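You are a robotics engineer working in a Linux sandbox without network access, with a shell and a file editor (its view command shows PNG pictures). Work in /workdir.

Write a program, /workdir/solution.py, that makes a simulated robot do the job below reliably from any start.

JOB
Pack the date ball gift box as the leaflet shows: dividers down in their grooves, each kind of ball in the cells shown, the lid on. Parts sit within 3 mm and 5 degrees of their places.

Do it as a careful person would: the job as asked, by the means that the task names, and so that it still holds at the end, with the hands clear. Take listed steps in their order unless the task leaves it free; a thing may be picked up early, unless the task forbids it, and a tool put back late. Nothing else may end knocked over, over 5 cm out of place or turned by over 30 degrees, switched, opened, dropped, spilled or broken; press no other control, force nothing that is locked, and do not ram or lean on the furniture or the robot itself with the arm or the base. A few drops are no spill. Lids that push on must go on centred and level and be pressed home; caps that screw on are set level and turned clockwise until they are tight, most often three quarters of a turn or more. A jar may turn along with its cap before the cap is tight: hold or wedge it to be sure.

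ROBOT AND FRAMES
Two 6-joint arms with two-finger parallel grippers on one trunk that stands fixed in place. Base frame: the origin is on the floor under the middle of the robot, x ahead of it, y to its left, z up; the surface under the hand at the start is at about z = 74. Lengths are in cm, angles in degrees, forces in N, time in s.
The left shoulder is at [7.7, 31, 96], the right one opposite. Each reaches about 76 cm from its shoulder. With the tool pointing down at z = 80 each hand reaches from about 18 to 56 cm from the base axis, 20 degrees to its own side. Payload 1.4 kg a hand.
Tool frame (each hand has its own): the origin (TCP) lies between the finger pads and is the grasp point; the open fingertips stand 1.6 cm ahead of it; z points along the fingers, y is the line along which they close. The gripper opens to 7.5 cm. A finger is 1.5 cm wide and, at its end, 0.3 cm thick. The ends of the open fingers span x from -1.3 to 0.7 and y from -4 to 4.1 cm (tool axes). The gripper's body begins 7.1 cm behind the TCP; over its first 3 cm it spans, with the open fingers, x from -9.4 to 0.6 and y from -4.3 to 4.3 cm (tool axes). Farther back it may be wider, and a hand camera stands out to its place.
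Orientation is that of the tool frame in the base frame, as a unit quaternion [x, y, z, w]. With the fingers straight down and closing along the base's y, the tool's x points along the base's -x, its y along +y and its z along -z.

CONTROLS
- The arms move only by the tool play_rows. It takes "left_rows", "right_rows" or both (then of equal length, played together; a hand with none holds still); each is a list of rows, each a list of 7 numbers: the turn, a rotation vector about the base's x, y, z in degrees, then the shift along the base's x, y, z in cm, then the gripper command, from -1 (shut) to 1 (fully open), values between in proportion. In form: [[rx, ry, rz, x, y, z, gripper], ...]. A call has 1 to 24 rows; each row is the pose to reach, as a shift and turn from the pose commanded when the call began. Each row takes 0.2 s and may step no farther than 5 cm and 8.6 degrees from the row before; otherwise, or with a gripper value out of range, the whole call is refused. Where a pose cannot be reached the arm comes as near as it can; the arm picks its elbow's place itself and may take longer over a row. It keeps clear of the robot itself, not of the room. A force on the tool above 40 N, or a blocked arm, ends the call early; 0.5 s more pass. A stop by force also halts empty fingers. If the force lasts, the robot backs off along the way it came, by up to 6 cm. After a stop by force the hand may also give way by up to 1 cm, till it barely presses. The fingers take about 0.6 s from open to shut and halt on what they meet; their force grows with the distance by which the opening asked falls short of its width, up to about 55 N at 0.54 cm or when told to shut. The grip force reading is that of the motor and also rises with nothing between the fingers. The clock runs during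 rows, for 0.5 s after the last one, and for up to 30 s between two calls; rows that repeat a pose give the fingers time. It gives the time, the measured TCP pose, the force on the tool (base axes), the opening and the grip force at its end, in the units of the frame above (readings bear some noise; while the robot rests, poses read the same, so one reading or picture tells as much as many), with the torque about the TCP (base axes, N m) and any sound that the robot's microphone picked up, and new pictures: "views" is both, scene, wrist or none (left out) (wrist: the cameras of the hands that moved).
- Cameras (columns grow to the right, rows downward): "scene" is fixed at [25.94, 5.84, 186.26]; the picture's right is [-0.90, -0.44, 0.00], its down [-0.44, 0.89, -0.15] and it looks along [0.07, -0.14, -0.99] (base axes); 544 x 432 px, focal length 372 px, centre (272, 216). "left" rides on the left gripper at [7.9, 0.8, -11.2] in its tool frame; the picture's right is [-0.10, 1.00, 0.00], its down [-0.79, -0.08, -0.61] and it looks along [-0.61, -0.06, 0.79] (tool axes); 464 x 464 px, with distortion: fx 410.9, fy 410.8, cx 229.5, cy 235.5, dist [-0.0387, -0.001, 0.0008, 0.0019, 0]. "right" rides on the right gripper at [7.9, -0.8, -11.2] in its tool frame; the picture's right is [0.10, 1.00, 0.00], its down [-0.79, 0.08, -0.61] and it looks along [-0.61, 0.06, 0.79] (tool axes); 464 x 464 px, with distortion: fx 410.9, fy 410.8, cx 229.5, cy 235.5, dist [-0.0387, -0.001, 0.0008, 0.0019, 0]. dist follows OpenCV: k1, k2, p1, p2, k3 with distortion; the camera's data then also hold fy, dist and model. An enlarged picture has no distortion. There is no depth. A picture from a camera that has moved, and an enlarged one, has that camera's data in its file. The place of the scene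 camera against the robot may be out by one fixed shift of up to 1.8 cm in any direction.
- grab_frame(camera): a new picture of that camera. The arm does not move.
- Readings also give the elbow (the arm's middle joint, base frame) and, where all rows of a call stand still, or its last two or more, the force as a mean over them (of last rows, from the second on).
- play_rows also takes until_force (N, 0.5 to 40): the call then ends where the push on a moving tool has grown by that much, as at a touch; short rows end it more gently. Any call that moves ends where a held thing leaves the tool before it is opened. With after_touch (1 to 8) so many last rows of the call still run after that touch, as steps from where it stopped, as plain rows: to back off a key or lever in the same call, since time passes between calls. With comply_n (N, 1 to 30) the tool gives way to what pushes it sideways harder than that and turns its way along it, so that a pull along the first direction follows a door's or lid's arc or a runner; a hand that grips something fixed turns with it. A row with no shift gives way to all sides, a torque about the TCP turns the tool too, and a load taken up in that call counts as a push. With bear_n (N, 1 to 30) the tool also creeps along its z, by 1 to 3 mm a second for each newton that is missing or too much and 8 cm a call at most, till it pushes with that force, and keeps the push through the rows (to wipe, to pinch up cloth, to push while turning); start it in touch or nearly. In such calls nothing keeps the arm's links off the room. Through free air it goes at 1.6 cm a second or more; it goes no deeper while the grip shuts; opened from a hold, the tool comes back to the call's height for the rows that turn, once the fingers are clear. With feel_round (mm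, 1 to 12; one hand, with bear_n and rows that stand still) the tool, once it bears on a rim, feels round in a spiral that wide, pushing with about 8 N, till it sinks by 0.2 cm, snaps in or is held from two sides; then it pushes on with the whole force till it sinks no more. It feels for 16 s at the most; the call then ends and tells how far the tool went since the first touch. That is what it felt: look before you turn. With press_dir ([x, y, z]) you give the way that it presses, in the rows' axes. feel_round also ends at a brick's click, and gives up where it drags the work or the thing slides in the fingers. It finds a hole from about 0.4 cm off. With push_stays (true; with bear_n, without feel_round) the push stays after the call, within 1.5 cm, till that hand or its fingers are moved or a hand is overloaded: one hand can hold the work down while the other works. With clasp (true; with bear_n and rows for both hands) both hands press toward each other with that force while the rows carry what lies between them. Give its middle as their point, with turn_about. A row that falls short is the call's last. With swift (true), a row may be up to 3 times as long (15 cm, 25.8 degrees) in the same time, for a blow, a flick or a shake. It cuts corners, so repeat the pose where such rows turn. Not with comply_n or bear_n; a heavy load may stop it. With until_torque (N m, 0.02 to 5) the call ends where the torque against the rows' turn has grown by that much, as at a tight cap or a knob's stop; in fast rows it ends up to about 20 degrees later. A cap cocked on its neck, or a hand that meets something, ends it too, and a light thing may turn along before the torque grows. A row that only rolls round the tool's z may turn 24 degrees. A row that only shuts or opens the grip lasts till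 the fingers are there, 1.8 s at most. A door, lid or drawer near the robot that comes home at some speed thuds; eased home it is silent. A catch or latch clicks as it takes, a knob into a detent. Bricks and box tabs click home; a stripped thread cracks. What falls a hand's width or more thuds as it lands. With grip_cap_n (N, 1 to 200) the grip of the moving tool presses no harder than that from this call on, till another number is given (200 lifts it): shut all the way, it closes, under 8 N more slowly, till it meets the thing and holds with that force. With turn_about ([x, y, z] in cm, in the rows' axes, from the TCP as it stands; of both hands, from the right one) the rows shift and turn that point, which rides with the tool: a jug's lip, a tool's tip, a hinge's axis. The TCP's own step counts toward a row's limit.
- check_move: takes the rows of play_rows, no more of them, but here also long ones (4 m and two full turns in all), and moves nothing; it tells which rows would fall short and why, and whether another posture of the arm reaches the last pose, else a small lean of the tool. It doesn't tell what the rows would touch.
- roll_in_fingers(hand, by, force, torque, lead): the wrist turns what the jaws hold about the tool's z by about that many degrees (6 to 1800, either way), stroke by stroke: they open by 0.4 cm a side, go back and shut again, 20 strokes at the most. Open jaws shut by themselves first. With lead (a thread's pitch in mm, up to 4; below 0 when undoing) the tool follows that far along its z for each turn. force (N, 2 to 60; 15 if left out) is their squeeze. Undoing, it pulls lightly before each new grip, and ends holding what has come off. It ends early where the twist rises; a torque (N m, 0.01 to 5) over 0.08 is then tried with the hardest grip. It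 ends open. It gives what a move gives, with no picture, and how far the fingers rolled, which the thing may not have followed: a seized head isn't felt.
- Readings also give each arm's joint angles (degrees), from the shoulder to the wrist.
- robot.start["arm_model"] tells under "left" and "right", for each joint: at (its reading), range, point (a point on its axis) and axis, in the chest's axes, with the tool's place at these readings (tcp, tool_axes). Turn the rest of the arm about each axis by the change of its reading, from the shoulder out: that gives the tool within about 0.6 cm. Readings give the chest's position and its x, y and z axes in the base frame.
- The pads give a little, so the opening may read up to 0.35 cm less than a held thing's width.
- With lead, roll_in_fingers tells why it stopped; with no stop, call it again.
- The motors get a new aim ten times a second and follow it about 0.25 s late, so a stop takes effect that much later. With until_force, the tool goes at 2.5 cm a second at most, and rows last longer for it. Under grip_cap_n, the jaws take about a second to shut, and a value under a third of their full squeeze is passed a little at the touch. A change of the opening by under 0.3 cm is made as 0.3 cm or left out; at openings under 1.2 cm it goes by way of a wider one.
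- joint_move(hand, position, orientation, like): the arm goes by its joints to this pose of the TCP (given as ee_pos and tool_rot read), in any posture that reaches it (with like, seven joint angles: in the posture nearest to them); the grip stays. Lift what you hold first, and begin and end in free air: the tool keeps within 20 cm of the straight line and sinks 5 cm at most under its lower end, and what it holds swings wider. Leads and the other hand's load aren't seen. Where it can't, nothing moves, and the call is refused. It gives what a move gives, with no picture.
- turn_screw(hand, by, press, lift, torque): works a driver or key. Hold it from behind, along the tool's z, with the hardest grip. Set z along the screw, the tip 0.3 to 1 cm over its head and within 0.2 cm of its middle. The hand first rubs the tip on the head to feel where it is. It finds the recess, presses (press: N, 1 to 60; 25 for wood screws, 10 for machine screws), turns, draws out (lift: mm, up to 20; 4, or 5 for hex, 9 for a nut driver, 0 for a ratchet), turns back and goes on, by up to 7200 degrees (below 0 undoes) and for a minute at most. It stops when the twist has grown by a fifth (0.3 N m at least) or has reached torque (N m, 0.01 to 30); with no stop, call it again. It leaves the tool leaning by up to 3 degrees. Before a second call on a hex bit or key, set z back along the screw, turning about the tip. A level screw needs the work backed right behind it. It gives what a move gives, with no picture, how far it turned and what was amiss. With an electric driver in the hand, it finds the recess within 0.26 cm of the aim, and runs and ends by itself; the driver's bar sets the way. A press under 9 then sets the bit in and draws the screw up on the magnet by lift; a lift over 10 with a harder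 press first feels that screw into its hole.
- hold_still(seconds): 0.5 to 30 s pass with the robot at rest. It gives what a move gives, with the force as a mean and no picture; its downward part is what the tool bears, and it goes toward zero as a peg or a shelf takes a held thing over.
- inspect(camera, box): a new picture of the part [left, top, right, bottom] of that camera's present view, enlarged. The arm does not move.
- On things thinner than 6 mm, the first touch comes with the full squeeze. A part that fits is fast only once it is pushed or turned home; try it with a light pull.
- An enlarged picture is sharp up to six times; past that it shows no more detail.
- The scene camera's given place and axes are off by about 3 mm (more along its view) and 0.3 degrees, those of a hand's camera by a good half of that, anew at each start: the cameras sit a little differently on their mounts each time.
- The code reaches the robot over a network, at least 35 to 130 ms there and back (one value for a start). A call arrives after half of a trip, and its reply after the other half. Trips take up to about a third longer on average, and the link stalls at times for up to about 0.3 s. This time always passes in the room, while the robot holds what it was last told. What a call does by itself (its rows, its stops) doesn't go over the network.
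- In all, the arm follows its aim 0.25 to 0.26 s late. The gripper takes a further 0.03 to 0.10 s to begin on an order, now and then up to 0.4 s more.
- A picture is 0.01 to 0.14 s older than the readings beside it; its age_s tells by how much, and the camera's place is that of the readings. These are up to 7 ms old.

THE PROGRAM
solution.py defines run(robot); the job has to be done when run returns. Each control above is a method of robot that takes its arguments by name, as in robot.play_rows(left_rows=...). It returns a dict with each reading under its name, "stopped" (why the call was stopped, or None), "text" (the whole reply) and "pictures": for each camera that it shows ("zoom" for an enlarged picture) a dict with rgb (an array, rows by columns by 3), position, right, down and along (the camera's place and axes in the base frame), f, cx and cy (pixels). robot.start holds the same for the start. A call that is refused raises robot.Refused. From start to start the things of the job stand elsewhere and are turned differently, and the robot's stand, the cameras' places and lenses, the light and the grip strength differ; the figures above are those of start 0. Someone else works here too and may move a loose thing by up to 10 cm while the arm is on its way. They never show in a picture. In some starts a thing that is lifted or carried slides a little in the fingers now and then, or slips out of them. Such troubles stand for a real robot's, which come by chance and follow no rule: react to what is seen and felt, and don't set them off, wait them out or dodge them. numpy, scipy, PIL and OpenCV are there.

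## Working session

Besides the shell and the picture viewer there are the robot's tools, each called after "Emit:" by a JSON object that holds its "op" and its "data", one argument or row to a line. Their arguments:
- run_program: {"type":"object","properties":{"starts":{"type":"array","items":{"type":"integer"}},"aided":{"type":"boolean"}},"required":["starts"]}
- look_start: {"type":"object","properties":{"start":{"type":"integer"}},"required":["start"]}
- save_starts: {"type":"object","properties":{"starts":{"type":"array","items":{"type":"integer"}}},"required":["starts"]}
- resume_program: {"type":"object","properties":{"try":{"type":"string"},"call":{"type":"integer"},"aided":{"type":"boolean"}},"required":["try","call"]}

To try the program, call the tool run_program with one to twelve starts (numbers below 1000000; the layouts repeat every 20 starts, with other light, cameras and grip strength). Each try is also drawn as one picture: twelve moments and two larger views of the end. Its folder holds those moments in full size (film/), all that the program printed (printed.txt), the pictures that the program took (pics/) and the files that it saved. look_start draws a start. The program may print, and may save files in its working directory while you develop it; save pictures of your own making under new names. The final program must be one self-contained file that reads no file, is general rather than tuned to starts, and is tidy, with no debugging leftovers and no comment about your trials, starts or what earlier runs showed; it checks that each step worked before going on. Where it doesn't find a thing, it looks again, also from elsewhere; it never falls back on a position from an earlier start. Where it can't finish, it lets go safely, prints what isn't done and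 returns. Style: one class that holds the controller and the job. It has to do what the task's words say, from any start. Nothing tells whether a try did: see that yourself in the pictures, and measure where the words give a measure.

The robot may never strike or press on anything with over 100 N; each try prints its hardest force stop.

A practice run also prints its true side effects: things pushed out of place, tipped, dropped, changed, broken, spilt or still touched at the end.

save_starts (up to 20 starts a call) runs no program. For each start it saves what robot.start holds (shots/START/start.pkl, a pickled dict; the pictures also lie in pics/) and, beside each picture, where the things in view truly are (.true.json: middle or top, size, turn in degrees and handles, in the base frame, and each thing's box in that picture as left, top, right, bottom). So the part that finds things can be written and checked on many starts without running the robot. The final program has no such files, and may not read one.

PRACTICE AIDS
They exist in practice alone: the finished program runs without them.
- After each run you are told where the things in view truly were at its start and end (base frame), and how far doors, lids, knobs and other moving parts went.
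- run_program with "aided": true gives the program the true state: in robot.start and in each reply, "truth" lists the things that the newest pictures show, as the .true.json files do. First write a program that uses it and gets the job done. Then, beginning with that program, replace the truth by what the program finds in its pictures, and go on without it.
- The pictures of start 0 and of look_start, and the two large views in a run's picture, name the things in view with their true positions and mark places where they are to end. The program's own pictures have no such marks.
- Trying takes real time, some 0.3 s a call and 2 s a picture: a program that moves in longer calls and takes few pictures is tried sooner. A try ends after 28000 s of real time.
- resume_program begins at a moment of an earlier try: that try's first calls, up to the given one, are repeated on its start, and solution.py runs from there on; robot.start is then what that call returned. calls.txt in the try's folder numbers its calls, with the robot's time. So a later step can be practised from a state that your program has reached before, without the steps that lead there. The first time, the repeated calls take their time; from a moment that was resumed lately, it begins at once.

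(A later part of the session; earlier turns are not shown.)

```bash
cd /workdir; cat src/d_setup.py src/e_arms.py src/f_job.py
```

```text
# ---------------------------------------------------------------- the robot

def sense(arm, reply):
    """Take in an arm's readings. The place of the tool is given more finely than the joint angles."""
    q = np.array(reply[arm.name + "_joint angles"])[JOINTS]
    T, J, _ = forward(arm, q)
    arm.q = q + np.linalg.pinv(J[3:]) @ (reply[arm.name + "_ee_pos"] - T[:3, 3])
    arm.read = forward(arm, arm.q)[0]
    arm.hand.local, arm.hand.width = true_pose(arm, arm.read), reply[arm.name + "_grip_width"]


def make_arm(start, name):
    model, picture = start["arm_model"][name], start["pictures"][name]
    chest, tool = frame(start["chest position"]), frame(model["tcp"])
    chest[:3, :3] = np.array(start["chest axes"]).T
    tool[:3, :3] = Rot.from_matrix(np.array(model["tool_axes"]).T).as_matrix()
    axes, points, zero, limits = (np.array(model[key], float)[JOINTS] for key in ("axis", "point", "at", "range"))
    limits[ELBOW, 0] = LEAST_BEND
    arm = Bag(name=name, side=1 if name == "left" else -1, chest=chest, tool=tool, axes=unit(axes), points=points,
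              zero=zero, limits=limits, base=apply(chest, points[0]), hand=body(name, None, None, slack=HAND_SLACK),
              opening=FULL_OPENING, pickup=None, least_width=0, adrift=False, sag=np.zeros(6), drag=JOINT_DRAG,
              site="start", bias=np.zeros(6), biases={})
    sense(arm, start)
    arm.mount = arm.hand.mount = inv(arm.read) @ camera_frame(picture)
    arm.command, arm.lens = arm.read, make_view(picture, arm.hand)
    return arm

class Packer:
    """The controller and the job."""

    def __init__(self, robot):
        self.robot = robot
        self.left, self.right = self.arms = [make_arm(robot.start, name) for name in ("left", "right")]
        self.box = body("box", box_shape(), frame((38, -5, TABLE_Z)), slack=RESTING_SLACK)
        self.lid = body("lid", lid_shape(), frame((55, -5, TABLE_Z + LID_REST)), slack=RESTING_SLACK)
        self.rack = body("rack", rack_shape(), frame((39, -28, TABLE_Z)), slack=RESTING_SLACK)
        self.dividers = [body("short divider" if k else "long divider", divider_shape(k == 0),
                              frame((0, -k * RACK_PITCH, RACK_TOP)), self.rack, RACKED_SLACK) for k in range(6)]
        self.plate = body("plate", make_shape([block((0, PLATE_X), (-60, 60), (TABLE_Z, PLATE_Z), BLANK)]), frame())
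        self.key, self.balls, self.packed, self.vacated, self.failures, self.rims = None, [], {}, [], [], np.zeros((0, 3))

    # ------------------------------------------------------------ moving

    def other(self, arm):
        return self.left if arm is self.right else self.right

    def note(self, reply):
        for arm in self.arms:
            sense(arm, reply)
        return reply

    def play(self, arm, poses, **options):
        """Command these poses, a row each. Tells whether they were played to the end."""
        while len(poses):
            rows = [[*map(float, gap(arm.command, T)), 2 * arm.opening / FULL_OPENING - 1] for T in poses[:24]]
            reply = self.note(self.robot.play_rows(**{arm.name + "_rows": rows}, views="none", **options))
            arm.command, poses = poses[:24][-1], poses[24:]
            if reply["stopped"] or "out of reach" in reply["text"]:
                arm.command, arm.adrift = arm.read, True
                return False
        return True

    def grip(self, arm, opening, **cap):
        """Work the fingers. The joints are not led meanwhile, or they would creep on."""
        arm.opening = opening
        self.play(arm, paced(arm.command, [forward(arm, arm.q + arm.sag)[0]] * (8 if cap else 3)), **cap)

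    def drive(self, arm, path, free):
        """Take the joints along a path. Each is led by its dead band, which free moves measure."""
        heading, turning_point, commands = np.zeros(6), arm.q, []
        for last, q in zip([arm.q, *path], path):
            onward = np.where(np.abs(q - last) > 0.015, np.sign(q - last), heading)
            heading, turning_point = onward, np.where(onward != heading, last, turning_point)
            commands.append(q + arm.sag + heading * arm.drag)
        poses = [forward(arm, q)[0] for q in commands + [commands[-1]] * 2]
        if not self.play(arm, paced(arm.command, poses)):
            return False
        error = path[-1] - arm.q
        if free and arm.adrift:
            arm.command, arm.adrift = forward(arm, commands[-1] - error)[0], False
        elif free and np.abs(error).max() > 1.8:
            arm.adrift = True
        elif free:
            telling = (heading * (arm.q - turning_point) > 0.08) | (heading * error > 0)
            error = np.clip(error, -0.7, 0.7) * telling
            arm.sag = 0.98 * arm.sag + 0.3 * error
            arm.drag = np.clip(arm.drag + 0.2 * heading * error, 0.1, 1.8)
        return True

    def route(self, arm, goals, pace):
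        """Joint angles for straight lines through these poses of the hand, easing in at the last."""
        poses, last = [], arm.read
        for goal in goals:
            goal = read_pose(arm, goal)
            step = gap(last, goal)
            n = int(max(norm(step[3:]), norm(step[:3]) / 2.2) / pace) + 1
            poses += [moved(last, step * k / n) for k in range(1, n + 1)]
            last = goal
        poses[-1:] = [moved(last, -step / n * share) for share in (0.5, 0.2, 0.07, 0)]
        path = [arm.q]
        for T in poses:
            path.append(inverse(arm, T, path[-1])[0])
        return path[1:]

    def move(self, arm, goal, free=True):
        return self.drive(arm, self.route(arm, [goal], 2.5), free)

    def shift_joints(self, arm, step, free=True):
        """A small move of some joints. Those that have too short a way take a run-up; the shoulder ends sinking."""
        goal, heading = arm.q + step, np.sign(step)
        heading[SHOULDER] = abs(heading[SHOULDER])
        back = step - heading * np.maximum(heading * step, JOINT_RUN_UP)
        if np.abs(back).max() > 0.01:
            self.drive(arm, [arm.q + back], free)
        run = heading * np.maximum(heading * (goal - arm.q), 0)
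        return self.drive(arm, [arm.q + run * (1 - left ** 2) for left in np.linspace(1, 0, 8)[1:]], free)

    def sink(self, arm, angle):
        """Lower the hand by the shoulder alone, pushing a little harder where it stops short."""
        goal = arm.q[SHOULDER] + angle
        for extra in (0, 0.3, 0.7):
            if arm.q[SHOULDER] < goal - 0.25:
                self.shift_joints(arm, np.eye(6)[SHOULDER] * (goal + extra - arm.q[SHOULDER]), False)

    def nudge(self, arm, goal, points, levelling=0.5, free=True):
        """A fine move that brings these points of the hand where the goal has them, with as few joints as will do.

        What the shoulder alone could make good counts little. The points' differences in height count by levelling.
        """
        J, now = forward(arm, arm.q)[1], apply(arm.hand.local, points)
        effects = [J[3:] + np.radians(1) * np.cross(J[:3].T, r).T for r in now - arm.hand.local[:3, 3]]
        table = np.dstack([effects, apply(goal, points) - now])
        height = table[:, 2].mean(0)
        table = (table - table[..., SHOULDER, None] * height / height[SHOULDER]) * [[1], [1], [levelling]]
        table = np.vstack([*table, 0.4 * height, 0.03 * np.c_[J[:3], gap(arm.hand.local, goal)[:3]]])
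        options = []
        for used in product((0, 1), repeat=6):
            effect = table[:, :6] * used
            step = np.linalg.lstsq(effect, table[:, 6], rcond=None)[0] * used
            scatter = ((effect * (JOINT_SCATTER + 0.04 * np.abs(step))) ** 2).sum()
            options.append((norm(effect @ step - table[:, 6]) ** 2 + 0.7 * scatter, step))
        return self.shift_joints(arm, min(options[1:], key=lambda option: option[0])[1], free)

    def bear(self, arm, goal, force, point):
        """Push down at a point, on the way to a pose as read: each joint is led by as much as its load bends it."""
        J, q = forward(arm, arm.q)[1], inverse(arm, goal, arm.q, -5)[0]
        lever = (point - arm.hand.local[:3, 3]) / 100
        torques = np.degrees(J[3:].T @ -UP) / 100 + J[:3].T @ np.cross(lever, -UP)
        lead = np.degrees(force * torques / JOINT_STIFFNESS) + arm.drag * np.sign(np.round(q - arm.q, 1))
        steps = np.linspace(inverse(arm, arm.command, arm.q, -5)[0], q + arm.sag + lead, 5)[[1, 2, 3, 4, 4, 4]]
        return self.play(arm, paced(arm.command, [forward(arm, step)[0] for step in steps]))

    def travel(self, arm, goal, site, height=88.0):
        """Rise, cross to another site at a safe height, and sink to the goal.

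        Where the other arm is in the way, it is parked first. Where the trunk is, the hand goes outward first.
        """
        arm.site, arm.bias, other = site, arm.biases.get(site, arm.bias), self.other(arm)
        for outward in (0, 5):
            arm.hand.local = true_pose(arm, arm.read)
            start = frame((outward, 0, 0)) @ arm.hand.local
            way = [start] * bool(outward) + [raised(T, max(0, height - T[2, 3])) for T in (start, goal)]
            path = self.route(arm, way + [goal], 3.0)
            if other.site != "park" and min(arms_gap(arm, q, other, other.q) for q in path) < ARM_GAP / 2:
                self.park(other)
            if self.drive(arm, path, True):
                return True
            if body_gap(arm, arm.read) > 0:
                break
        return False

    def park(self, arm):
        if not any(self.travel(arm, tool_frame((25, 52 * arm.side, 100)), "park", height) for height in (98, 92, 95)):
            raise RuntimeError(f"the {arm.name} arm could not be cleared away")

    def miss(self, arm, goal):
        """How far the arm falls short of a pose."""
        return inverse(arm, read_pose(arm, goal), rest_angles(arm, goal), 4.0)[1]

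    def clearance(self, arm, goal, other_goal):
        """The gap between the arms when this one is at its goal and the other at the other."""
        other = self.other(arm)
        q, other_q = (inverse(one, T, rest_angles(one, T))[0] for one, T in ((arm, goal), (other, other_goal)))
        return arms_gap(arm, q, other, other_q)

    def strain(self, arm, poses, bend=95):
        """How ill these poses suit an arm: 100 and more is out of reach, and a stretched elbow is set less exactly."""
        reached = [inverse(arm, read_pose(arm, T), rest_angles(arm, T), 4.0) for T in poses]
        cramped = max(0, -min(body_gap(arm, read_pose(arm, T)) for T in poses))
        return max(100 + miss if miss > 0.3 else max(0, bend - q[ELBOW]) for q, miss in reached) + cramped * (10 + 15 * cramped)

    # ------------------------------------------------------------ looking

    def view_of(self, arm, picture):
        arm.read = camera_frame(picture) @ inv(arm.mount)
        arm.q, arm.hand.local = inverse(arm, arm.read, arm.q, -5)[0], true_pose(arm, arm.read)
        hands = [a.hand for a in self.arms]
        held = [part for part in self.dividers + [self.lid] if any(part.parent is hand for hand in hands)]
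        return make_view(picture, arm.hand, hands, [self.plate, *held, *(ball for ball in self.balls if ball.parent)])

    def snap(self, arm):
        return self.view_of(arm, self.robot.grab_frame(camera=arm.name)["pictures"][arm.name])

    def zoom(self, arm, points, margin=1.5):
        """An enlarged picture of these points, with a margin in cm."""
        camera = aimed(arm.lens)
        pixels, depth = project(camera, points)
        half = min(np.ptp(pixels, axis=0).max() / 2 + margin * camera.f[0] / depth.min(), 231)
        middle = np.clip((pixels.min(0) + pixels.max(0)) / 2, half, 463 - half)
        reply = self.robot.inspect(camera=arm.name, box=[int(v) for v in np.r_[middle - half, middle + half]])
        return self.view_of(arm, reply["pictures"]["zoom"])

    def with_load(self, part):
        """A part, and the dividers and the lid that sit in or on it."""
        return [part] + [other for other in self.dividers + [self.lid] if other.parent is part]

    def settle(self, views, parts, reaches=(1.0, 0.5, 0.25, 0.15), least=0.55):
        """Fit models to pictures. Where all of them are well matched, learn from that where the hands are."""
        bodies = parts + [view.eye for view in views]
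        before = [b.local for b in bodies]
        fit(views, parts, reaches)
        if any(view.share < least or view.found < 25 for view in views):
            for b, local in zip(bodies, before):
                b.local = local
            return False
        for arm in self.arms:
            if any(view.eye is arm.hand for view in views):
                arm.bias = arm.biases[arm.site] = swing(arm, arm.read).T @ gap(arm.read, arm.hand.local)
        return True

    def recognise(self, arm, part, afar=False):
        """Find a part in the hand's picture. From close by a small offset is the hand's error, a large one a moved part."""
        view, parts, expected = self.snap(arm), self.with_load(part), part.local
        hand, doubt = arm.hand.local, 0 if afar else 2.0 if arm.site in arm.biases else 6.0
        share, relative, load = 0.6, None, [p.local for p in parts[1:]]
        for span, turn_by, step in [(20, 30, 1.0)] if afar else [(5, 6, 0.7), (13, 35, 1.0)]:
            for _, pose in seek(aimed(view), parts, span, turn_by, step) if share < 0.7 else ():
                part.local = pose
                fit([view], parts, (1.6, 1.0, 0.5), rigid=True)
                fit([view], parts, (1.0, 1.0, 0.5, 0.25))
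                if view.share > share and view.found > 40:
                    share, relative, load = view.share, inv(arm.hand.local) @ part.local, [p.local for p in parts[1:]]
                for thing, local in zip([arm.hand] + parts, [hand, expected] + load):
                    thing.local = local
        if relative is None:
            return False
        level = np.r_[np.degrees(np.cross((hand @ relative)[:3, 2], UP)), 0, 0, 0]
        seen = moved(hand, level) @ relative
        if part.slack == FALLEN_SLACK:
            part.local = hand @ relative
        elif norm(seen[:2, 3] - expected[:2, 3]) > doubt or abs(yaw_of(seen) - yaw_of(expected)) > 1 + 1.5 * doubt:
            part.local = frame((*seen[:2, 3], expected[2, 3]), yaw_of(seen))
        arm.hand.local = part.local @ inv(relative)
        if not self.settle([view], parts, (0.3, 0.15)):
            part.local, arm.hand.local = expected, hand
            return False
        part.seen = True
        return True

    def outlook(self, arm, target, angles, others=()):
        """The first pose, of (bearing, elevation, range), that sees the target, clear of the other hand's poses."""
        options = []
        for heading, elevation, distance in angles:
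            T = viewpoint(arm, target, heading, elevation, distance)
            crowding = max(0, 1 - body_gap(arm, T), *[ARM_GAP - self.clearance(arm, T, other) for other in others])
            hidden = 0.1 * overhang(arm, T, (max(target[0], self.box.local[0, 3]) - 7, 0, TABLE_Z))
            options.append((0.05 * self.strain(arm, [T], 40) + crowding + hidden, T))
            if options[-1][0] == 0:
                break
        return min(options, key=lambda option: option[0])[1]

    def face(self, arm, target, site, elevation, distance):
        """Turn the hand's camera on a target, from straight behind it if the arm reaches that."""
        radial = bearing(target - arm.base)
        angles = [(share * radial, elevation + more, distance - abs(more) / 4)
                  for more in (0, -8, -16, 10, 20) for share in (0, 0.5, 1)]
        self.travel(arm, self.outlook(arm, target, angles), site)

    def find(self, arm, part):
        """Look at a whole part from close by, so that the hand knows where it is. If need be, search from afar first."""
        centre = part.shape.points.mean(0)
        for shift in [None] * part.seen + [(0, 0, 0), (0, -13, 0), (0, 13, 0), (-8, 0, 0), (8, 0, 0)]:
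            if shift:
                guess, part.local = part.local, frame(shift) @ part.local
                self.face(arm, apply(part.local, centre), "afar", 50, 46)
                if not self.recognise(arm, part, True):
                    part.local = guess
                    continue
            self.face(arm, apply(part.local, centre), part.name, 60, 35)
            if self.recognise(arm, part):
                return
        raise RuntimeError(f"the {part.name} was not found")

    # ------------------------------------------------------------ setting a part into or onto the box

    def offset(self, part, place):
        """How far the key points of a part are from where this place on the box has them, in the place's axes."""
        return apply(inv(self.box.local @ place) @ pose_of(part), part.shape.ends) - part.shape.ends

    def watch(self, arm, part, coarse=False):
        """Both cameras look at the box and at the part that the hand holds over it."""
        has_edges, ends = len(part.shape.points) > 0, apply(pose_of(part), part.shape.ends)
        views = [self.snap(arm), self.zoom(self.other(arm), ends, 3.5 if has_edges else 9)]
        reaches = (1.6, 1.0, 0.5, 0.25, 0.15) if coarse else (0.6, 0.3, 0.15)
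        if has_edges:
            return self.settle(views, self.with_load(self.box) + [part], reaches, 0.4) and part.share > 0.4
        if not self.settle(views, self.with_load(self.box), reaches, 0.45):
            return False
        if part.kind is not None:
            reach = (0.8, 0.8, 0.15) if part.parent is self.box else 0.8 if coarse else 0.4
            centre, match = trace(views, ends[0], reach)
            part.share = match.sum()
            if match[0] > 0.15 or part.parent is self.box:
                part.local[:3, 3] = apply(inv(pose_of(part.parent)), centre)
        return True

    def station(self, arm, over, target, bearings):
        """Bring the other hand to where it sees a point of the box from the side, clear of the arm's pose over it."""
        watcher, stands = self.other(arm), ((35, 36), (42, 38), (35, 42), (42, 46), (50, 42))
        angles = [(yaw_of(self.box.local) + a, rise, far) for a in bearings for rise, far in stands]
        others = [raised(self.box.local @ over, height) for height in (-1, 7)]
        goal = self.outlook(watcher, apply(self.box.local, target), angles, others)
        if norm(gap(watcher.hand.local, goal)[3:]) > 1.5:
            self.travel(watcher, goal, "watch")

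    def bring(self, arm, part, entry, target, bearings):
        """Carry a part over its entry, till both cameras have it and the box in sight."""
        watcher = self.other(arm)
        for attempt in range(4):
            over, order = entry @ inv(part.local), np.roll(bearings, -attempt)
            if attempt:
                self.park(arm)
                self.find(watcher, self.box)
            if watcher.site == "watch":
                self.station(arm, over, target, order)
            elif watcher.site != "park":
                self.park(watcher)
            before = self.box.local
            self.travel(arm, raised(before @ over, 7 if part is self.lid else 2.5), "box", (before @ over)[2, 3] + 4)
            if watcher.site != "watch":
                self.station(arm, over, target, order)
            if not self.holds(arm):
                return False
            if self.recognise(watcher, self.box) and norm(gap(before, self.box.local)[3:]) < 1.5:
                if part is self.lid:
                    self.move(arm, raised(self.box.local @ over, 2.5))
                if self.watch(arm, part, True):
                    return True
        return False

    def holds(self, arm):
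        return arm.hand.width > arm.least_width

    def landing(self, arm, part, entry):
        """The shoulder turn that lowers a held part to the height of entry, and its offsets from entry there."""
        before, hand = self.offset(part, entry), arm.hand.local
        arm.hand.local = moved(hand, forward(arm, arm.q)[1][:, SHOULDER])
        rate = self.offset(part, entry) - before
        arm.hand.local = hand
        angle = -before[:, 2].mean() / rate[:, 2].mean()
        return angle, before + angle * rate

    def line_up(self, arm, part, entry, tolerance):
        """Nudge a part till the shoulder alone would lower it into its entry. The last word is the cameras'."""
        seen = True
        for patience in range(24):
            error = np.abs(self.landing(arm, part, entry)[1]).max(0) / tolerance / (1 + 0.07 * patience)
            if not (0.4 < self.offset(part, entry)[:, 2].mean() < 1.2 and error.max() < 1):
                swing_down = forward(arm, arm.q)[1][:, SHOULDER]
                goal = moved(self.box.local @ entry @ inv(part.local), swing_down * 0.75 / swing_down[5])
                seen = False
                if not self.nudge(arm, goal, apply(part.local, part.shape.ends), 0.5 if error[2] < 1 else 2):
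                    break
            elif seen:
                return True
            elif not (seen := self.watch(arm, part)):
                break
        return False

    def enter(self, arm, part, entry, tolerance):
        """Line a part up just over its entry and lower it, again and again till all its ends are past the rim."""
        for _ in range(8):
            if not self.line_up(arm, part, entry, tolerance):
                return False
            per_cm, height = -1 / forward(arm, arm.q)[1][5, SHOULDER], np.inf
            while self.over_rim(part) < height - 0.1:
                height = self.over_rim(part)
                self.sink(arm, (height + 0.4) * per_cm)
                if not self.watch(arm, part):
                    return False
                if self.over_rim(part) < -0.15:
                    return True
            rise = np.eye(6)[SHOULDER] * (0.75 - self.offset(part, entry)[:, 2].mean()) * per_cm
            self.drive(arm, [arm.q - rise * k / 3 for k in (1, 2, 3)], True)
            if not self.watch(arm, part):
                return False
        return False

    def over_rim(self, part):
        """How far the highest end of a part is above the rim."""
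        return apply(pose_of(part), part.shape.ends)[:, 2].max() - self.box.local[2, 3] - RIM

    def press(self, arm, part, place):
        """Level a part and push it straight down, harder only where it sticks, till it is home. Then take the push off."""
        start = read_pose(arm, levelled(pose_of(part)) @ inv(part.local))
        force, way = 2, self.offset(part, place)[:, 2].mean()
        while force < 35:
            sunk = start[2, 3] - arm.read[2, 3]
            if not self.bear(arm, raised(start, -sunk - 0.4), force, pose_of(part)[:3, 3]):
                break
            if start[2, 3] - arm.read[2, 3] < sunk + 0.2:
                force += 3
            if start[2, 3] - arm.read[2, 3] > way - 0.3:
                if not self.watch(arm, part) or self.offset(part, place)[:, 2].max() < 0.12:
                    break
        self.bear(arm, arm.read, 0, pose_of(part)[:3, 3])

    def back_off(self, arm, height=4.5):
        self.move(arm, raised(arm.hand.local, height))

    def clasp(self, arm, force, least, most):
        """Shut the fingers. If they meet nothing of a width between these, open them again and back off."""
        opening, arm.pickup, arm.least_width = arm.opening, arm.hand.local, 0.85 * least
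        self.grip(arm, 0, grip_cap_n=force)
        if least < arm.hand.width < most:
            return True
        self.grip(arm, opening)
        self.back_off(arm)
        return False

    def let_go(self, arm, part, room, parent, slack=None):
        """Open the fingers and rise. Fingers that have wedged in a cell are eased first, or they would lift the box."""
        self.grip(arm, arm.hand.width + room)
        if arm.hand.width < arm.opening - 0.15:
            self.grip(arm, arm.hand.width - 0.25)
        attach(part, parent, slack)
        arm.pickup = None
        self.back_off(arm)

    def pinch(self, arm, part, grasp):
        """Take the lid by its knob, or a divider by its faces, which turn it into line with the pads."""
        arm.opening, parts = (4.4, [part]) if part is self.lid else (2.4, self.with_load(part.parent))
        for step, height in enumerate((3.5, 0, 0, 0)):
            goal = raised((pose_of(part) if part is self.lid else levelled(pose_of(part), 0.4)) @ grasp, height)
            if step < 2:
                arrived = self.move(arm, goal)
            elif (np.abs(apply(inv(goal), arm.hand.local[:3, 3])) > (0.4, 0.12, 0.25)).any():
                arrived = self.nudge(arm, goal, np.zeros((1, 3)), free=False)
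            else:
                break
            if not (arrived and self.settle([self.snap(arm)], parts, least=0.35) and part.share > 0.35):
                self.back_off(arm)
                return False
        if not self.clasp(arm, FULL_GRIP, *((1.5, 3) if part is self.lid else (0.1, 1))):
            return False
        if part is self.lid:
            attach(part, arm.hand, KNOB_SLACK)
        else:
            part.local = part.local @ frame(roll=-np.degrees(np.arcsin(pose_of(part)[2, 1])))
            attach(part, arm.hand, PINCHED_SLACK)
            held = inv(part.local)
            part.local = inv(tool_frame(held[:3, 3] * [1, 0, 1], 0, np.degrees(np.arctan2(held[0, 2], -held[2, 2]))))
        return True

    def fetch(self, arm, part, grasp, entry, target, bearings, tolerance):
        """Take a divider or the lid and set it into its entry. One that slips away is sought and taken again."""
        origin = part.parent, part.local, part.slack
        for _ in range(8):
            if part.parent is not arm.hand:
                self.find(arm, part.parent or part)
                if not self.pinch(arm, part, grasp):
                    continue
                self.back_off(arm)
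            if self.bring(arm, part, entry, target, bearings) and self.enter(arm, part, entry, tolerance):
                return
            if not self.holds(arm):
                if part is self.lid:
                    origin = None, frame((pose_of(part) + origin[1])[:3, 3] * (0.5, 0.5, 0) + (TABLE_Z + 1.5) * UP), FALLEN_SLACK
                (part.parent, part.local, part.slack), arm.pickup = origin, None
        raise RuntimeError(f"the {part.name} could not be {'set in' if part.parent is arm.hand else 'taken'}")

    def seat(self, arm, part, grasp, place):
        """Press a part home, let go and look whether it is down. If not, take it and press again."""
        for _ in range(3):
            self.press(arm, part, place)
            self.let_go(arm, part, 1.1, self.box, GROOVED_SLACK)
            part.local[:2, 3] = place[:2, 3]
            seen = self.settle([self.snap(one) for one in self.arms], self.with_load(self.box), (0.6, 0.3, 0.15), 0.45)
            if seen and part.share > 0.5 and self.offset(part, place)[:, 2].max() < 0.2:
                part.local, part.slack = place, SEATED_SLACK
                return
            if not self.pinch(arm, part, grasp):
                break
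        raise RuntimeError(f"the {part.name} is not down in its place")

    def set_divider(self, k):
        arm, divider = self.right, self.dividers[k]
        place = frame((0, PITCH * (k - 3), FLOOR)) if k else frame((0, 0, FLOOR), 90)
        pitch = -np.degrees(CARD_HEAD_START / np.ptp(divider.shape.ends))
        entry = raised(place, CARD_HEIGHT) @ frame(yaw=-pitch * slant(arm, self.box.local @ place)[1], pitch=pitch)
        target, bearings = ((0, place[1, 3], 3.8), (-70, -55, -40)) if k else ((0, 4, 3.8), (-25, -40, -10, -55))
        grasps = [tip_frame((-PITCH / 2, 0, CARD_HEIGHT - 1.15), 0, tilt) for tilt in range(0, 36, 5)]
        costs = [self.strain(arm, [raised(self.box.local @ place @ grasp, h) for h in (2, 5)]) for grasp in grasps]
        grasp = grasps[np.argmin(costs + 2.5 * np.arange(len(costs)))]
        self.fetch(arm, divider, grasp, entry, target, bearings, (0.08, 0.07, 0.15))
        self.seat(arm, divider, grasp, place)

    def close_lid(self):
        lid, knob, options = self.lid, np.array([0, 0, LID_HEIGHT + KNOB_HEIGHT - 0.55]), []
        for arm, tilt in product(self.arms, range(0, 36, 7)):
            grasp = holding(knob, KNOB_IN_HAND, bearing(self.box.local[:3, 3] - arm.base) - yaw_of(self.box.local), tilt)
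            costs = [self.strain(arm, [raised(T @ grasp, h) for h in (0, 5)], bend)
                     for T, bend in ((lid.local, 55), (raised(self.box.local, RIM), 95))]
            options.append((sum(costs) + 0.5 * tilt, arm, grasp))
        _, arm, grasp = min(options, key=lambda option: option[0])
        pitch, roll = np.degrees(LID_HEAD_START / np.ptp(lid.shape.ends[:, :2], axis=0))
        entry = frame((0, 0, RIM + LID_HEAD_START / 2), 0, pitch, arm.side * roll)
        self.park(self.other(arm))
        self.fetch(arm, lid, grasp, entry, (0, -3 * arm.side, RIM), arm.side * np.array([45, 60, 30, 75]), (0.1, 0.1, 0.2))
        self.seat(arm, lid, grasp, frame((0, 0, FLOOR)))
```

```bash
cd /workdir; cat summ.py; python3 summ.py 046; cat runs/046_start45/printed.txt | tail -20; grep -nE "JOLT|take|took|==|!!|Stopped|seat|surveyed|gather" runs/046_start45/dev.txt | cut -c1-200
```

```text
"""python3 summ.py run[_start] ... : a few lines per try"""
import sys,re,glob,numpy as np
for a in sys.argv[1:]:
  r,*st=a.split('_')
  for d in sorted(glob.glob(f'/workdir/runs/{int(r):03d}_start{st[0] if st else "*"}')):
    try: t=open(d+'/dev.txt').read()
    except Exception: continue
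    M=re.findall(r'== checkpoint (\d+)\n== (\S+) ?(.*)',t); Bd=re.split(r'== checkpoint \d+\n',t)[1:]
    end=max(map(int,re.findall(r' c(\d+) ',t) or [0])); out=[]
    for k,(m,body) in enumerate(zip(M,Bd)):
        L=body.split('\n'); c=lambda p: sum(l.startswith(p) for l in L)
        n=(int(M[k+1][0]) if k+1<len(M) else end)-int(m[0])
        b=[int(l.split()[1]) for l in L if l.startswith('bear')]
        s=f"{m[0]}:{ {'set_divider':'D','place_ball':'B','close_lid':'LID','relay':'R'}.get(m[1],m[1])}{m[2].split()[-1] if m[2] else ''}"
        arm=[l.split()[1][0] for l in L if l.startswith('take ')]
        if m[1]=='place_ball' and arm: s+=arm[0]+m[2].split()[0]
        s+=f'({n}'+(f' p{c("enter")}' if c('enter')>1 else '')+(f' {max(b)}N' if b else '')+(f' !{c(" !!")}' if c(' !!') else '')+(' miss' if c('took False') else '')+(' DROP' if c('DROP') else '')+(' wf' if c('watch failed') else '')
        for l in L:
            if l.startswith('rests'):
                v=[np.array(x.split(),float) for x in re.findall(r'\[([^\]]*)\]',l)]; s+=' '+'/'.join(f'{np.hypot(*x[:2]):.2f}' for x in v)
        out.append(s+')')
    print(d.split('/')[-1],' '.join(out))
    for l in t.split('\n'):
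        if l.startswith('Stopped'): print('  ',l[:110])
    if 'Traceback' in t: print('  ',t.strip().split('\n')[-1])
046_start45 901:B10l35(25 0.05/0.04) 926:B11l35(28 0.17/0.26) 954:B9r35(29 miss) 983:B8r35(30 miss) 1013:B9r35(29 miss) 1042:rescue(24) 1066:B8r35(29 miss) 1095:B8l35(27 miss) 1122:B9r35(29 miss) 1151:B8r35(32 miss) 1183:rescue(24) 1207:B8r35(30 miss) 1237:rescue(18) 1255:B8l35(26 miss) 1281:rescue(24) 1305:B8r35(40 miss) 1345:B9r0(33 0.11) 1378:B8r35(25 miss) 1403:B8l35(29 miss) 1432:B8r35(37 0.11/0.26) 1469:LID(76 p2 2N DROP)
cpu 192 calls 1545
20:surveyed 4 [(2, 38, 12), (3, 47, 25), (0, 48, -7), (1, 48, -19)]
21:== checkpoint 901
22:== place_ball 35 10
24:take left sesame [37.77 11.54 75.85] 35 turn -61 cost 9
34:took True width 3.27 force 4.8 in hand [-0.24  0.    0.92]
55:== checkpoint 926
56:== place_ball 35 11
57:take left pistachio [46.9  24.6  75.85] 35 turn 0 cost 0
65:took True width 3.23 force 5.7 in hand [-0.02  0.    1.  ]
100:== checkpoint 954
101:== place_ball 35 9
103:take right plain date [ 47.98 -18.67  75.85] 35 turn -15 cost 70
106:took False width 4.75 force 0.1 in hand [ 47.98 -18.67  75.85]
126:surveyed 2 [(0, 48, -7), (1, 48, -19)]
127:== checkpoint 983
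128:== place_ball 35 8
130:take right coconut [47.94 -6.84 75.85] 35 turn -30 cost 73
133:took False width 4.75 force 0.0 in hand [47.94 -6.84 75.85]
153:surveyed 2 [(0, 47, -6), (1, 48, -19)]
154:== checkpoint 1013
155:== place_ball 35 9
157:take right plain date [ 47.98 -18.79  75.85] 35 turn -15 cost 87
161:took False width 4.75 force 0.0 in hand [ 47.98 -18.79  75.85]
181:== checkpoint 1042
182:== rescue
191:gather 8 [-0.29  0.56  0.06]
214:gathered right 2.85 [-1.4 -1.7 -0.7] tips [-0.3  -0.24  0.74  0.61  0.68  0.87]
216:surveyed 1 [(0, 48, -7)]
217:== checkpoint 1066
218:== place_ball 35 8
220:take right coconut [48.   -6.78 75.85] 35 turn -30 cost 96
223:took False width 4.79 force 0.0 in hand [48.   -6.78 75.85]
243:surveyed 2 [(0, 48, -7), (1, 48, -19)]
244:== checkpoint 1095
245:== place_ball 35 8
247:take left coconut [47.93 -6.85 75.85] 35 turn 0 cost 104
250:took False width 4.83 force 0.1 in hand [47.93 -6.85 75.85]
270:surveyed 2 [(0, 47, -6), (1, 48, -19)]
271:== checkpoint 1122
272:== place_ball 35 9
274:take right plain date [ 48.15 -18.79  75.85] 35 turn -15 cost 114
278:took False width 4.79 force 0.1 in hand [ 48.15 -18.79  75.85]
298:surveyed 2 [(0, 48, -7), (1, 48, -19)]
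299:== checkpoint 1151
300:== place_ball 35 8
302:take right coconut [47.95 -6.84 75.85] 35 turn -30 cost 113
308:took False width 4.79 force 0.0 in hand [47.84 -6.78 75.41]
328:== checkpoint 1183
329:== rescue
338:gather 8 [-0.18 -0.56 -0.2 ]
365:gathered left 2.93 [-0.1 -1.2 -0.5] tips [ 0.21 -0.02  0.95  1.08 -0.87  1.4 ]
367:surveyed 1 [(0, 48, -7)]
368:== checkpoint 1207
369:== place_ball 35 8
371:take right coconut [47.94 -6.91 75.85] 35 turn 15 cost 115
375:took False width 4.79 force 0.0 in hand [47.94 -6.91 75.85]
395:== checkpoint 1237
396:== rescue
405:gather 9 [-0.27 -0.61 -0.02]
423:gathered left 2.89 [ 0.5 -0.2 -0.6] tips [ 0.07 -0.1   0.78  0.89 -0.92  1.38]
425:surveyed 1 [(0, 48, -7)]
426:== checkpoint 1255
427:== place_ball 35 8
428:take left coconut [47.8  -6.85 75.85] 35 turn 0 cost 120
432:took False width 4.79 force 0.1 in hand [47.8  -6.85 75.85]
452:== checkpoint 1281
453:== rescue
462:gather 9 [-0.29  0.56  0.01]
487:gathered right 2.7 [-2.3 -1.3 -0.7] tips [-0.2  -0.2   0.71  0.71  0.72  0.85]
489:surveyed 1 [(0, 48, -7)]
490:== checkpoint 1305
491:== place_ball 35 8
493:take right coconut [48.03 -6.79 75.85] 35 turn 61 cost 131
506:took False width 4.75 force 0.0 in hand [47.26 -6.96 75.42]
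526:surveyed 2 [(0, 48, -7), (1, 48, -19)]
527:== checkpoint 1345
528:== place_ball 0 9
530:take right plain date [ 47.97 -18.84  75.85] 0 turn 0 cost 108
538:took True width 3.31 force 0.8 in hand [-0.31  0.    0.83]
573:== checkpoint 1378
574:== place_ball 35 8
576:take right coconut [47.93 -6.83 75.85] 35 turn -30 cost 133
579:took False width 4.79 force 0.0 in hand [47.93 -6.83 75.85]
597:surveyed 1 [(0, 47, -6)]
598:== checkpoint 1403
599:== place_ball 35 8
601:take left coconut [47.01 -5.96 75.85] 35 turn -45 cost 122
611:took False width 4.79 force 0.0 in hand [47.47 -6.17 76.13]
629:surveyed 1 [(0, 47, -6)]
630:== checkpoint 1432
631:== place_ball 35 8
633:take right coconut [47.1  -5.74 75.85] 35 turn 61 cost 136
645:took True width 3.34 force 1.8 in hand [0.1 0.  1.3]
679:JOLT lid (-3, 9, 0) -14
680:JOLT box (4, 8, 0) 10
681:== checkpoint 1469
682:== close_lid
797:seat [-0.09  0.06 -0.   -0.1   0.06 -0.01 -0.09  0.06  0.03 -0.1   0.06  0.03]
```

View /workdir/runs/046_start45/film.png

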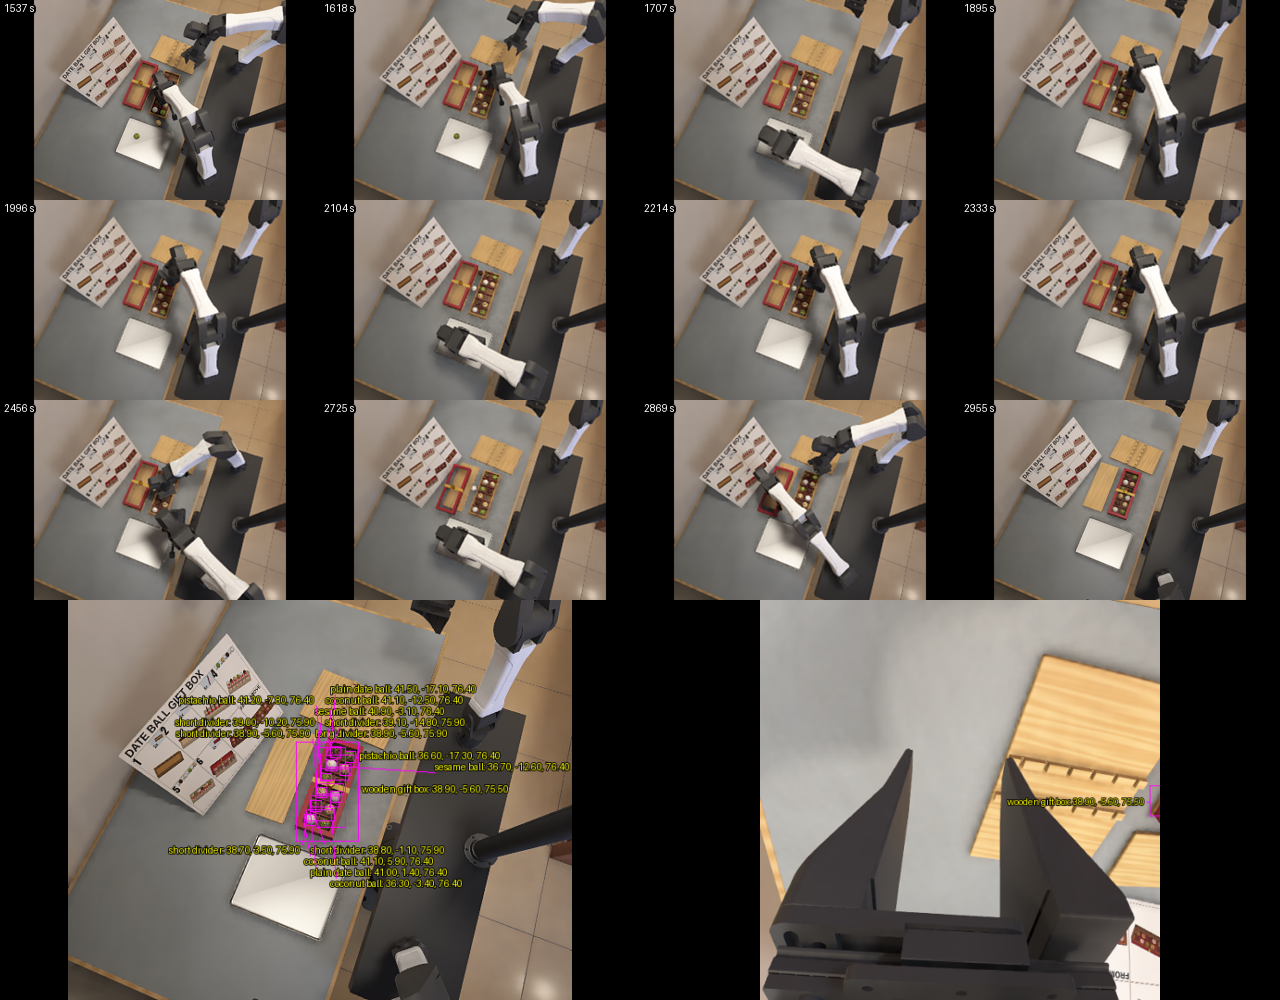

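```bash
cd /workdir; cat devtail.py | head -190; ls runs/046_start45 | grep -v "^fit" | head -30; sed -n 100,107p runs/046_start45/dev.txt | cut -c1-160
```

```text
# ---- development harness
import pickle, time, copy, os
np.set_printoptions(precision=2, suppress=True, linewidth=170)
_N = [0]
_P = [None]
def draw(view, parts, k=1):
    im = cv2.resize(view.rgb.astype(np.uint8), None, fx=k, fy=k, interpolation=cv2.INTER_CUBIC)
    e = edges(aimed(view), parts)
    for p, h, t in zip(e.pixel, e.half, e.tone):
        a, b = ((p - 0.5 * h + .5) * k - .5) * 16, ((p + 0.5 * h + .5) * k - .5) * 16
        cv2.line(im, tuple(a.astype(int)), tuple(b.astype(int)), [(0, 255, 0), (0, 0, 255), (0, 255, 255)][t], 1, cv2.LINE_AA, 4)
    return im
_fit = fit
def fit(views, parts, reaches, *a, **k):
    n = _N[0] = _N[0] + 1
    keep = [v.rgb for v in views]
    for v in views: v.rgb = v.rgb.astype(np.uint8)
    pickle.dump((views, parts, reaches, a, k), open(f'fit{n:03d}.pkl', 'wb'))
    for v, r in zip(views, keep): v.rgb = r
    before = [v.eye.local for v in views]; t = time.process_time()
    out = _fit(views, parts, reaches, *a, **k)
    print(f' fit{n:03d} c{_P[0].robot.n} {time.process_time()-t:.1f}s', ' '.join(f'{p.name[:3]}:{p.found}/{p.share:.2f}' for p in parts[:1]+parts[1:][-1:]),
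          *[f'{v.eye.name[0]}={v.share:.2f}{gap(b, v.eye.local)}' for b, v in zip(before, views)])
    cv2.imwrite(f'fit{n:03d}.jpg', np.hstack([draw(v, parts) for v in views if v.rgb.shape[0] == 464])[..., ::-1])
    return out
class Spy:
    def __init__(s, robot): s.r, s.start, s.Refused, s.n, s.log = robot, robot.start, robot.Refused, 0, []
    def __getattr__(s, name):
        def call(**kw):
            if name == 'play_rows' and s.__dict__.get('drop') is not None:
                key = [k for k in kw if k.endswith('_rows')][0]; rows = kw[key] = [list(r) for r in kw[key]]
                far = np.array([norm(np.array(r[3:5])) for r in rows])
                if far[-1] > 5 and rows[0][6] == -1:
                    k = int(np.argmax(far >= s.drop * far[-1])); s.drop = None; print('DROP at row', k, 'of', len(rows))
                    for r in rows[max(k - 1, 0):k + 1]: r[6] = 0.6
            r = getattr(s.r, name)(**kw); s.n += 1
            if r.get('stopped') or 'out of reach' in r['text']: print(' !!', s.n, name, r['stopped'], [l for l in r['text'].split('\n') if 'reach' in l or 'stop' in l])
            s.log.append((name, kw, {k: v for k, v in r.items() if k != 'pictures'}))
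            if 'left_ee_pos' in r: s.last = r
            if r.get('truth'):
                s.truth = r['truth']; s.box = [b for b in s.truth if b['name'] == 'wooden gift box'] or s.__dict__.get('box')
            return r
        return call
_drive = Packer.drive
def drive(self, arm, path, free):
    q0 = arm.q; ok = _drive(self, arm, path, free)
    if VERBOSE: print(f'  {arm.name[0]} c{self.robot.n} dq{path[-1]-q0} err{arm.q-path[-1]} xyz{(arm.read-forward(arm,path[-1])[0])[:3,3]}', 'sd', round(arm.sag[1],2), round(arm.drag[1],2))
    return ok
Packer.drive = drive
VERBOSE = True
_offset, _landing, _bear = Packer.offset, Packer.landing, Packer.bear
def true_offset(P, part, place):
    t = getattr(P.robot, '__dict__', {}).get('truth') or []
    box = P.robot.__dict__.get('box')
    if not box or part.kind is None: return []
    B = frame((*box[0]['centre'][:2], 74), wrap(box[0]['yaw'] + 90, 180)) @ place
    c = [apply(inv(B), b['centre']) for b in t if 'ball' in b['name']]
    return ['true', min(c, key=norm)] if c and min(map(norm, c)) < 3 else []
def offset(self, part, place):
    import sys
    o = _offset(self, part, place); who = sys._getframe(1).f_code.co_name
    if who not in ('landing', 'line_up', 'enter'): print(who, o.ravel(), *true_offset(self, part, place))
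    return o
def landing(self, *a):
    import sys
    r = _landing(self, *a)
    if sys._getframe(1).f_code.co_name == 'line_up': print('align', round(r[0], 2), r[1].ravel())
    return r
def bear(self, arm, goal, force, point):
    r = _bear(self, arm, goal, force, point); print('bear', force, np.array(self.robot.last[arm.name + '_ft_force']), gap(goal, arm.read)); return r
Packer.offset, Packer.landing, Packer.bear = offset, landing, bear
_sink = Packer.sink
def sink(self, arm, angle):
    _sink(self, arm, angle); self.sunk = True
_watch = Packer.watch
def watch(self, arm, part, coarse=False):
    r = _watch(self, arm, part, coarse)
    if self.__dict__.pop('sunk', 0) and len(part.shape.points):
        loc = inv(self.box.local) @ pose_of(part); k = [d is part for d in self.dividers]
        pl = frame((0, 0, RIM)) if part is self.lid else frame((0, 0, RIM), 90) if k[0] else frame((0, PITCH * (k.index(True) - 3), RIM))
        print('enter', _offset(self, part, pl).ravel(), r)
    if not r: print('watch failed')
    return r
Packer.sink, Packer.watch = sink, watch
_take, _let, _survey = Packer.take_ball, Packer.let_go, Packer.survey
def take_ball(self, arm, ball, tilt):
    g, c = self.grasp_on(arm, ball.local[:3, 3], tilt); print('take', arm.name, KINDS[ball.kind], ball.local[:3, 3], tilt, 'turn', round(wrap(bearing(g[:3, 1]) - 90 - bearing(g[:3, 3] - arm.base))), 'cost', round(c)); ok = _take(self, arm, ball, tilt)
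    print('took', ok, 'width', arm.hand.width, 'force', self.robot.last[arm.name + '_finger_force'], 'in hand', ball.local[:3, 3]); return ok
def survey(self):
    _survey(self); print('surveyed', len(self.loose()), [(b.kind, *b.local[:2, 3].round().astype(int).tolist()) for b in self.loose()])
Packer.take_ball, Packer.survey = take_ball, survey
_gather, _rescue = Packer.gather, Packer.rescue
def gather(self, ball, cell, headings):
    print('gather', cell, ball.local[:3, 3] - CELLS[cell]); arm = _gather(self, ball, cell, headings)
    if arm: print('gathered', arm.name, arm.hand.width, np.array(self.robot.last[arm.name + '_ft_force']), 'tips', apply(inv(self.box.local) @ arm.hand.local, [(0.5, 0, 1.6), (-0.8, 0, 1.6)]).ravel() - np.tile(CELLS[cell], 2))
    return arm
def rescue(self):
    checkpoint(self); print('== rescue'); return _rescue(self)
Packer.gather, Packer.rescue = gather, rescue
_tipshift = fingertip_shift
def fingertip_shift(views):
    s = _tipshift(views); print('tips', s, _tipshift(views[:1]), _tipshift(views[1:])); return s
_park = Packer.park
def park(self, arm):
    import sys
    if sys._getframe(1).f_code.co_name == 'travel': print(' !! in the way:', arm.name, self.robot.n)
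    _park(self, arm)
Packer.park = park
_pin = pinpoint
def pinpoint(guess, spread, sightings):
    c = _pin(guess, spread, sightings); print(' pin', c, 'seen', *[s - c for e, s in sightings[-2:]]); return c
def keep(P, tag, view):
    v = copy.deepcopy(view); v.rgb = v.rgb.astype(np.uint8)
    pickle.dump(v, open(f'view_{tag}_{P.robot.n:03d}.pkl', 'wb'))
def checkpoint(P):
    r, P.robot = P.robot, None
    pickle.dump((vars(P), _N[0]), open(f'state{r.n:03d}.pkl', 'wb')); P.robot = r
    print('== checkpoint', r.n)
def wrapped(name):
    f = getattr(Packer, name)
    def g(self, *a, **k):
        checkpoint(self); print('==', name, *[x for x in a if isinstance(x, (int, str, tuple, np.integer))])
        return f(self, *a, **k)
    setattr(Packer, name, g)
for _n in CHECKS:
    if hasattr(Packer, _n): wrapped(_n)
def run(robot):
    import sys
    out, sys.stdout = sys.stdout, open('dev.txt', 'w', buffering=1)
    spy = Spy(robot)
    try:
        if RESUME:
            P = _P[0] = Packer.__new__(Packer); P.packed = {}; state, _N[0] = pickle.load(open(RESUME, 'rb')); vars(P).update(state); P.robot = spy; vars(P).setdefault('plate', body('plate', make_shape([block((0, PLATE_X), (-60, 60), (TABLE_Z, PLATE_Z), BLANK)]), frame()))
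            for a in P.arms: vars(a).setdefault('least_width', 0)
            spy.n = int(RESUME[-7:-4])
        else:
            P = _P[0] = Packer(spy)
        exec(SCRIPT, {**globals(), "P": P}) if SCRIPT else P.pack()
    except Exception as e:
        import traceback; traceback.print_exc(file=sys.stdout); print('FAILED', repr(e), file=out)
    finally:
        pickle.dump(spy.log, open('log.pkl', 'wb'))
        sys.stdout = out
        print(*[l for l in open('dev.txt') if l.startswith('Stopped')], 'cpu', round(time.process_time()), 'calls', spy.n)
_spot = spot_balls
def spot_balls(view, near=None, span=0.0):
    r = _spot(view, near, span)
    if near is not None and not r:
        view.near = near.copy(), span; keep(_P[0], 'miss', view); print('missed', _P[0].robot.n)
    return r
calls.txt
dev.txt
film
film.png
log.pkl
pics
printed.txt
solution.py
state1013.pkl
state1042.pkl
state1066.pkl
state1095.pkl
state1122.pkl
state1151.pkl
state1183.pkl
state1207.pkl
state1237.pkl
state1255.pkl
state1281.pkl
state1305.pkl
state1345.pkl
state1378.pkl
state1403.pkl
state1432.pkl
state1469.pkl
state901.pkl
state926.pkl
state954.pkl
state983.pkl
view_miss_1017.pkl
== checkpoint 954
== place_ball 35 9
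  l c956 dq[-98.39 -37.74  11.56  61.23  -0.49 -41.6 ] err[-0.26  0.54 -0.68 -0.03 -0.18 -0.32] xyz[0.17 0.28 0.  ] sd 0.08 0.82
take right plain date [ 47.98 -18.67  75.85] 35 turn -15 cost 70
  r c957 dq[ 39.79  16.01  10.12 -59.08  45.02 105.48] err[-0.17  0.06  0.08 -0.13 -0.23 -0.09] xyz[-0.   -0.06 -0.06] sd 0.05 0.56
  r c959 dq[ 0.   -5.67 -4.91 10.59 -0.    0.  ] err[-0.05  0.19  0.27 -0.13 -0.04 -0.05] xyz[-0.13 -0.08 -0.25] sd -0.01 0.6
took False width 4.75 force 0.1 in hand [ 47.98 -18.67  75.85]
  r c960 dq[-63.19   1.   -33.58  65.17 -12.   -60.29] err[-0.04  0.4  -0.51 -0.06 -0.18 -0.11] xyz[ 0.21 -0.15 -0.01] sd -0.13 0.51
```

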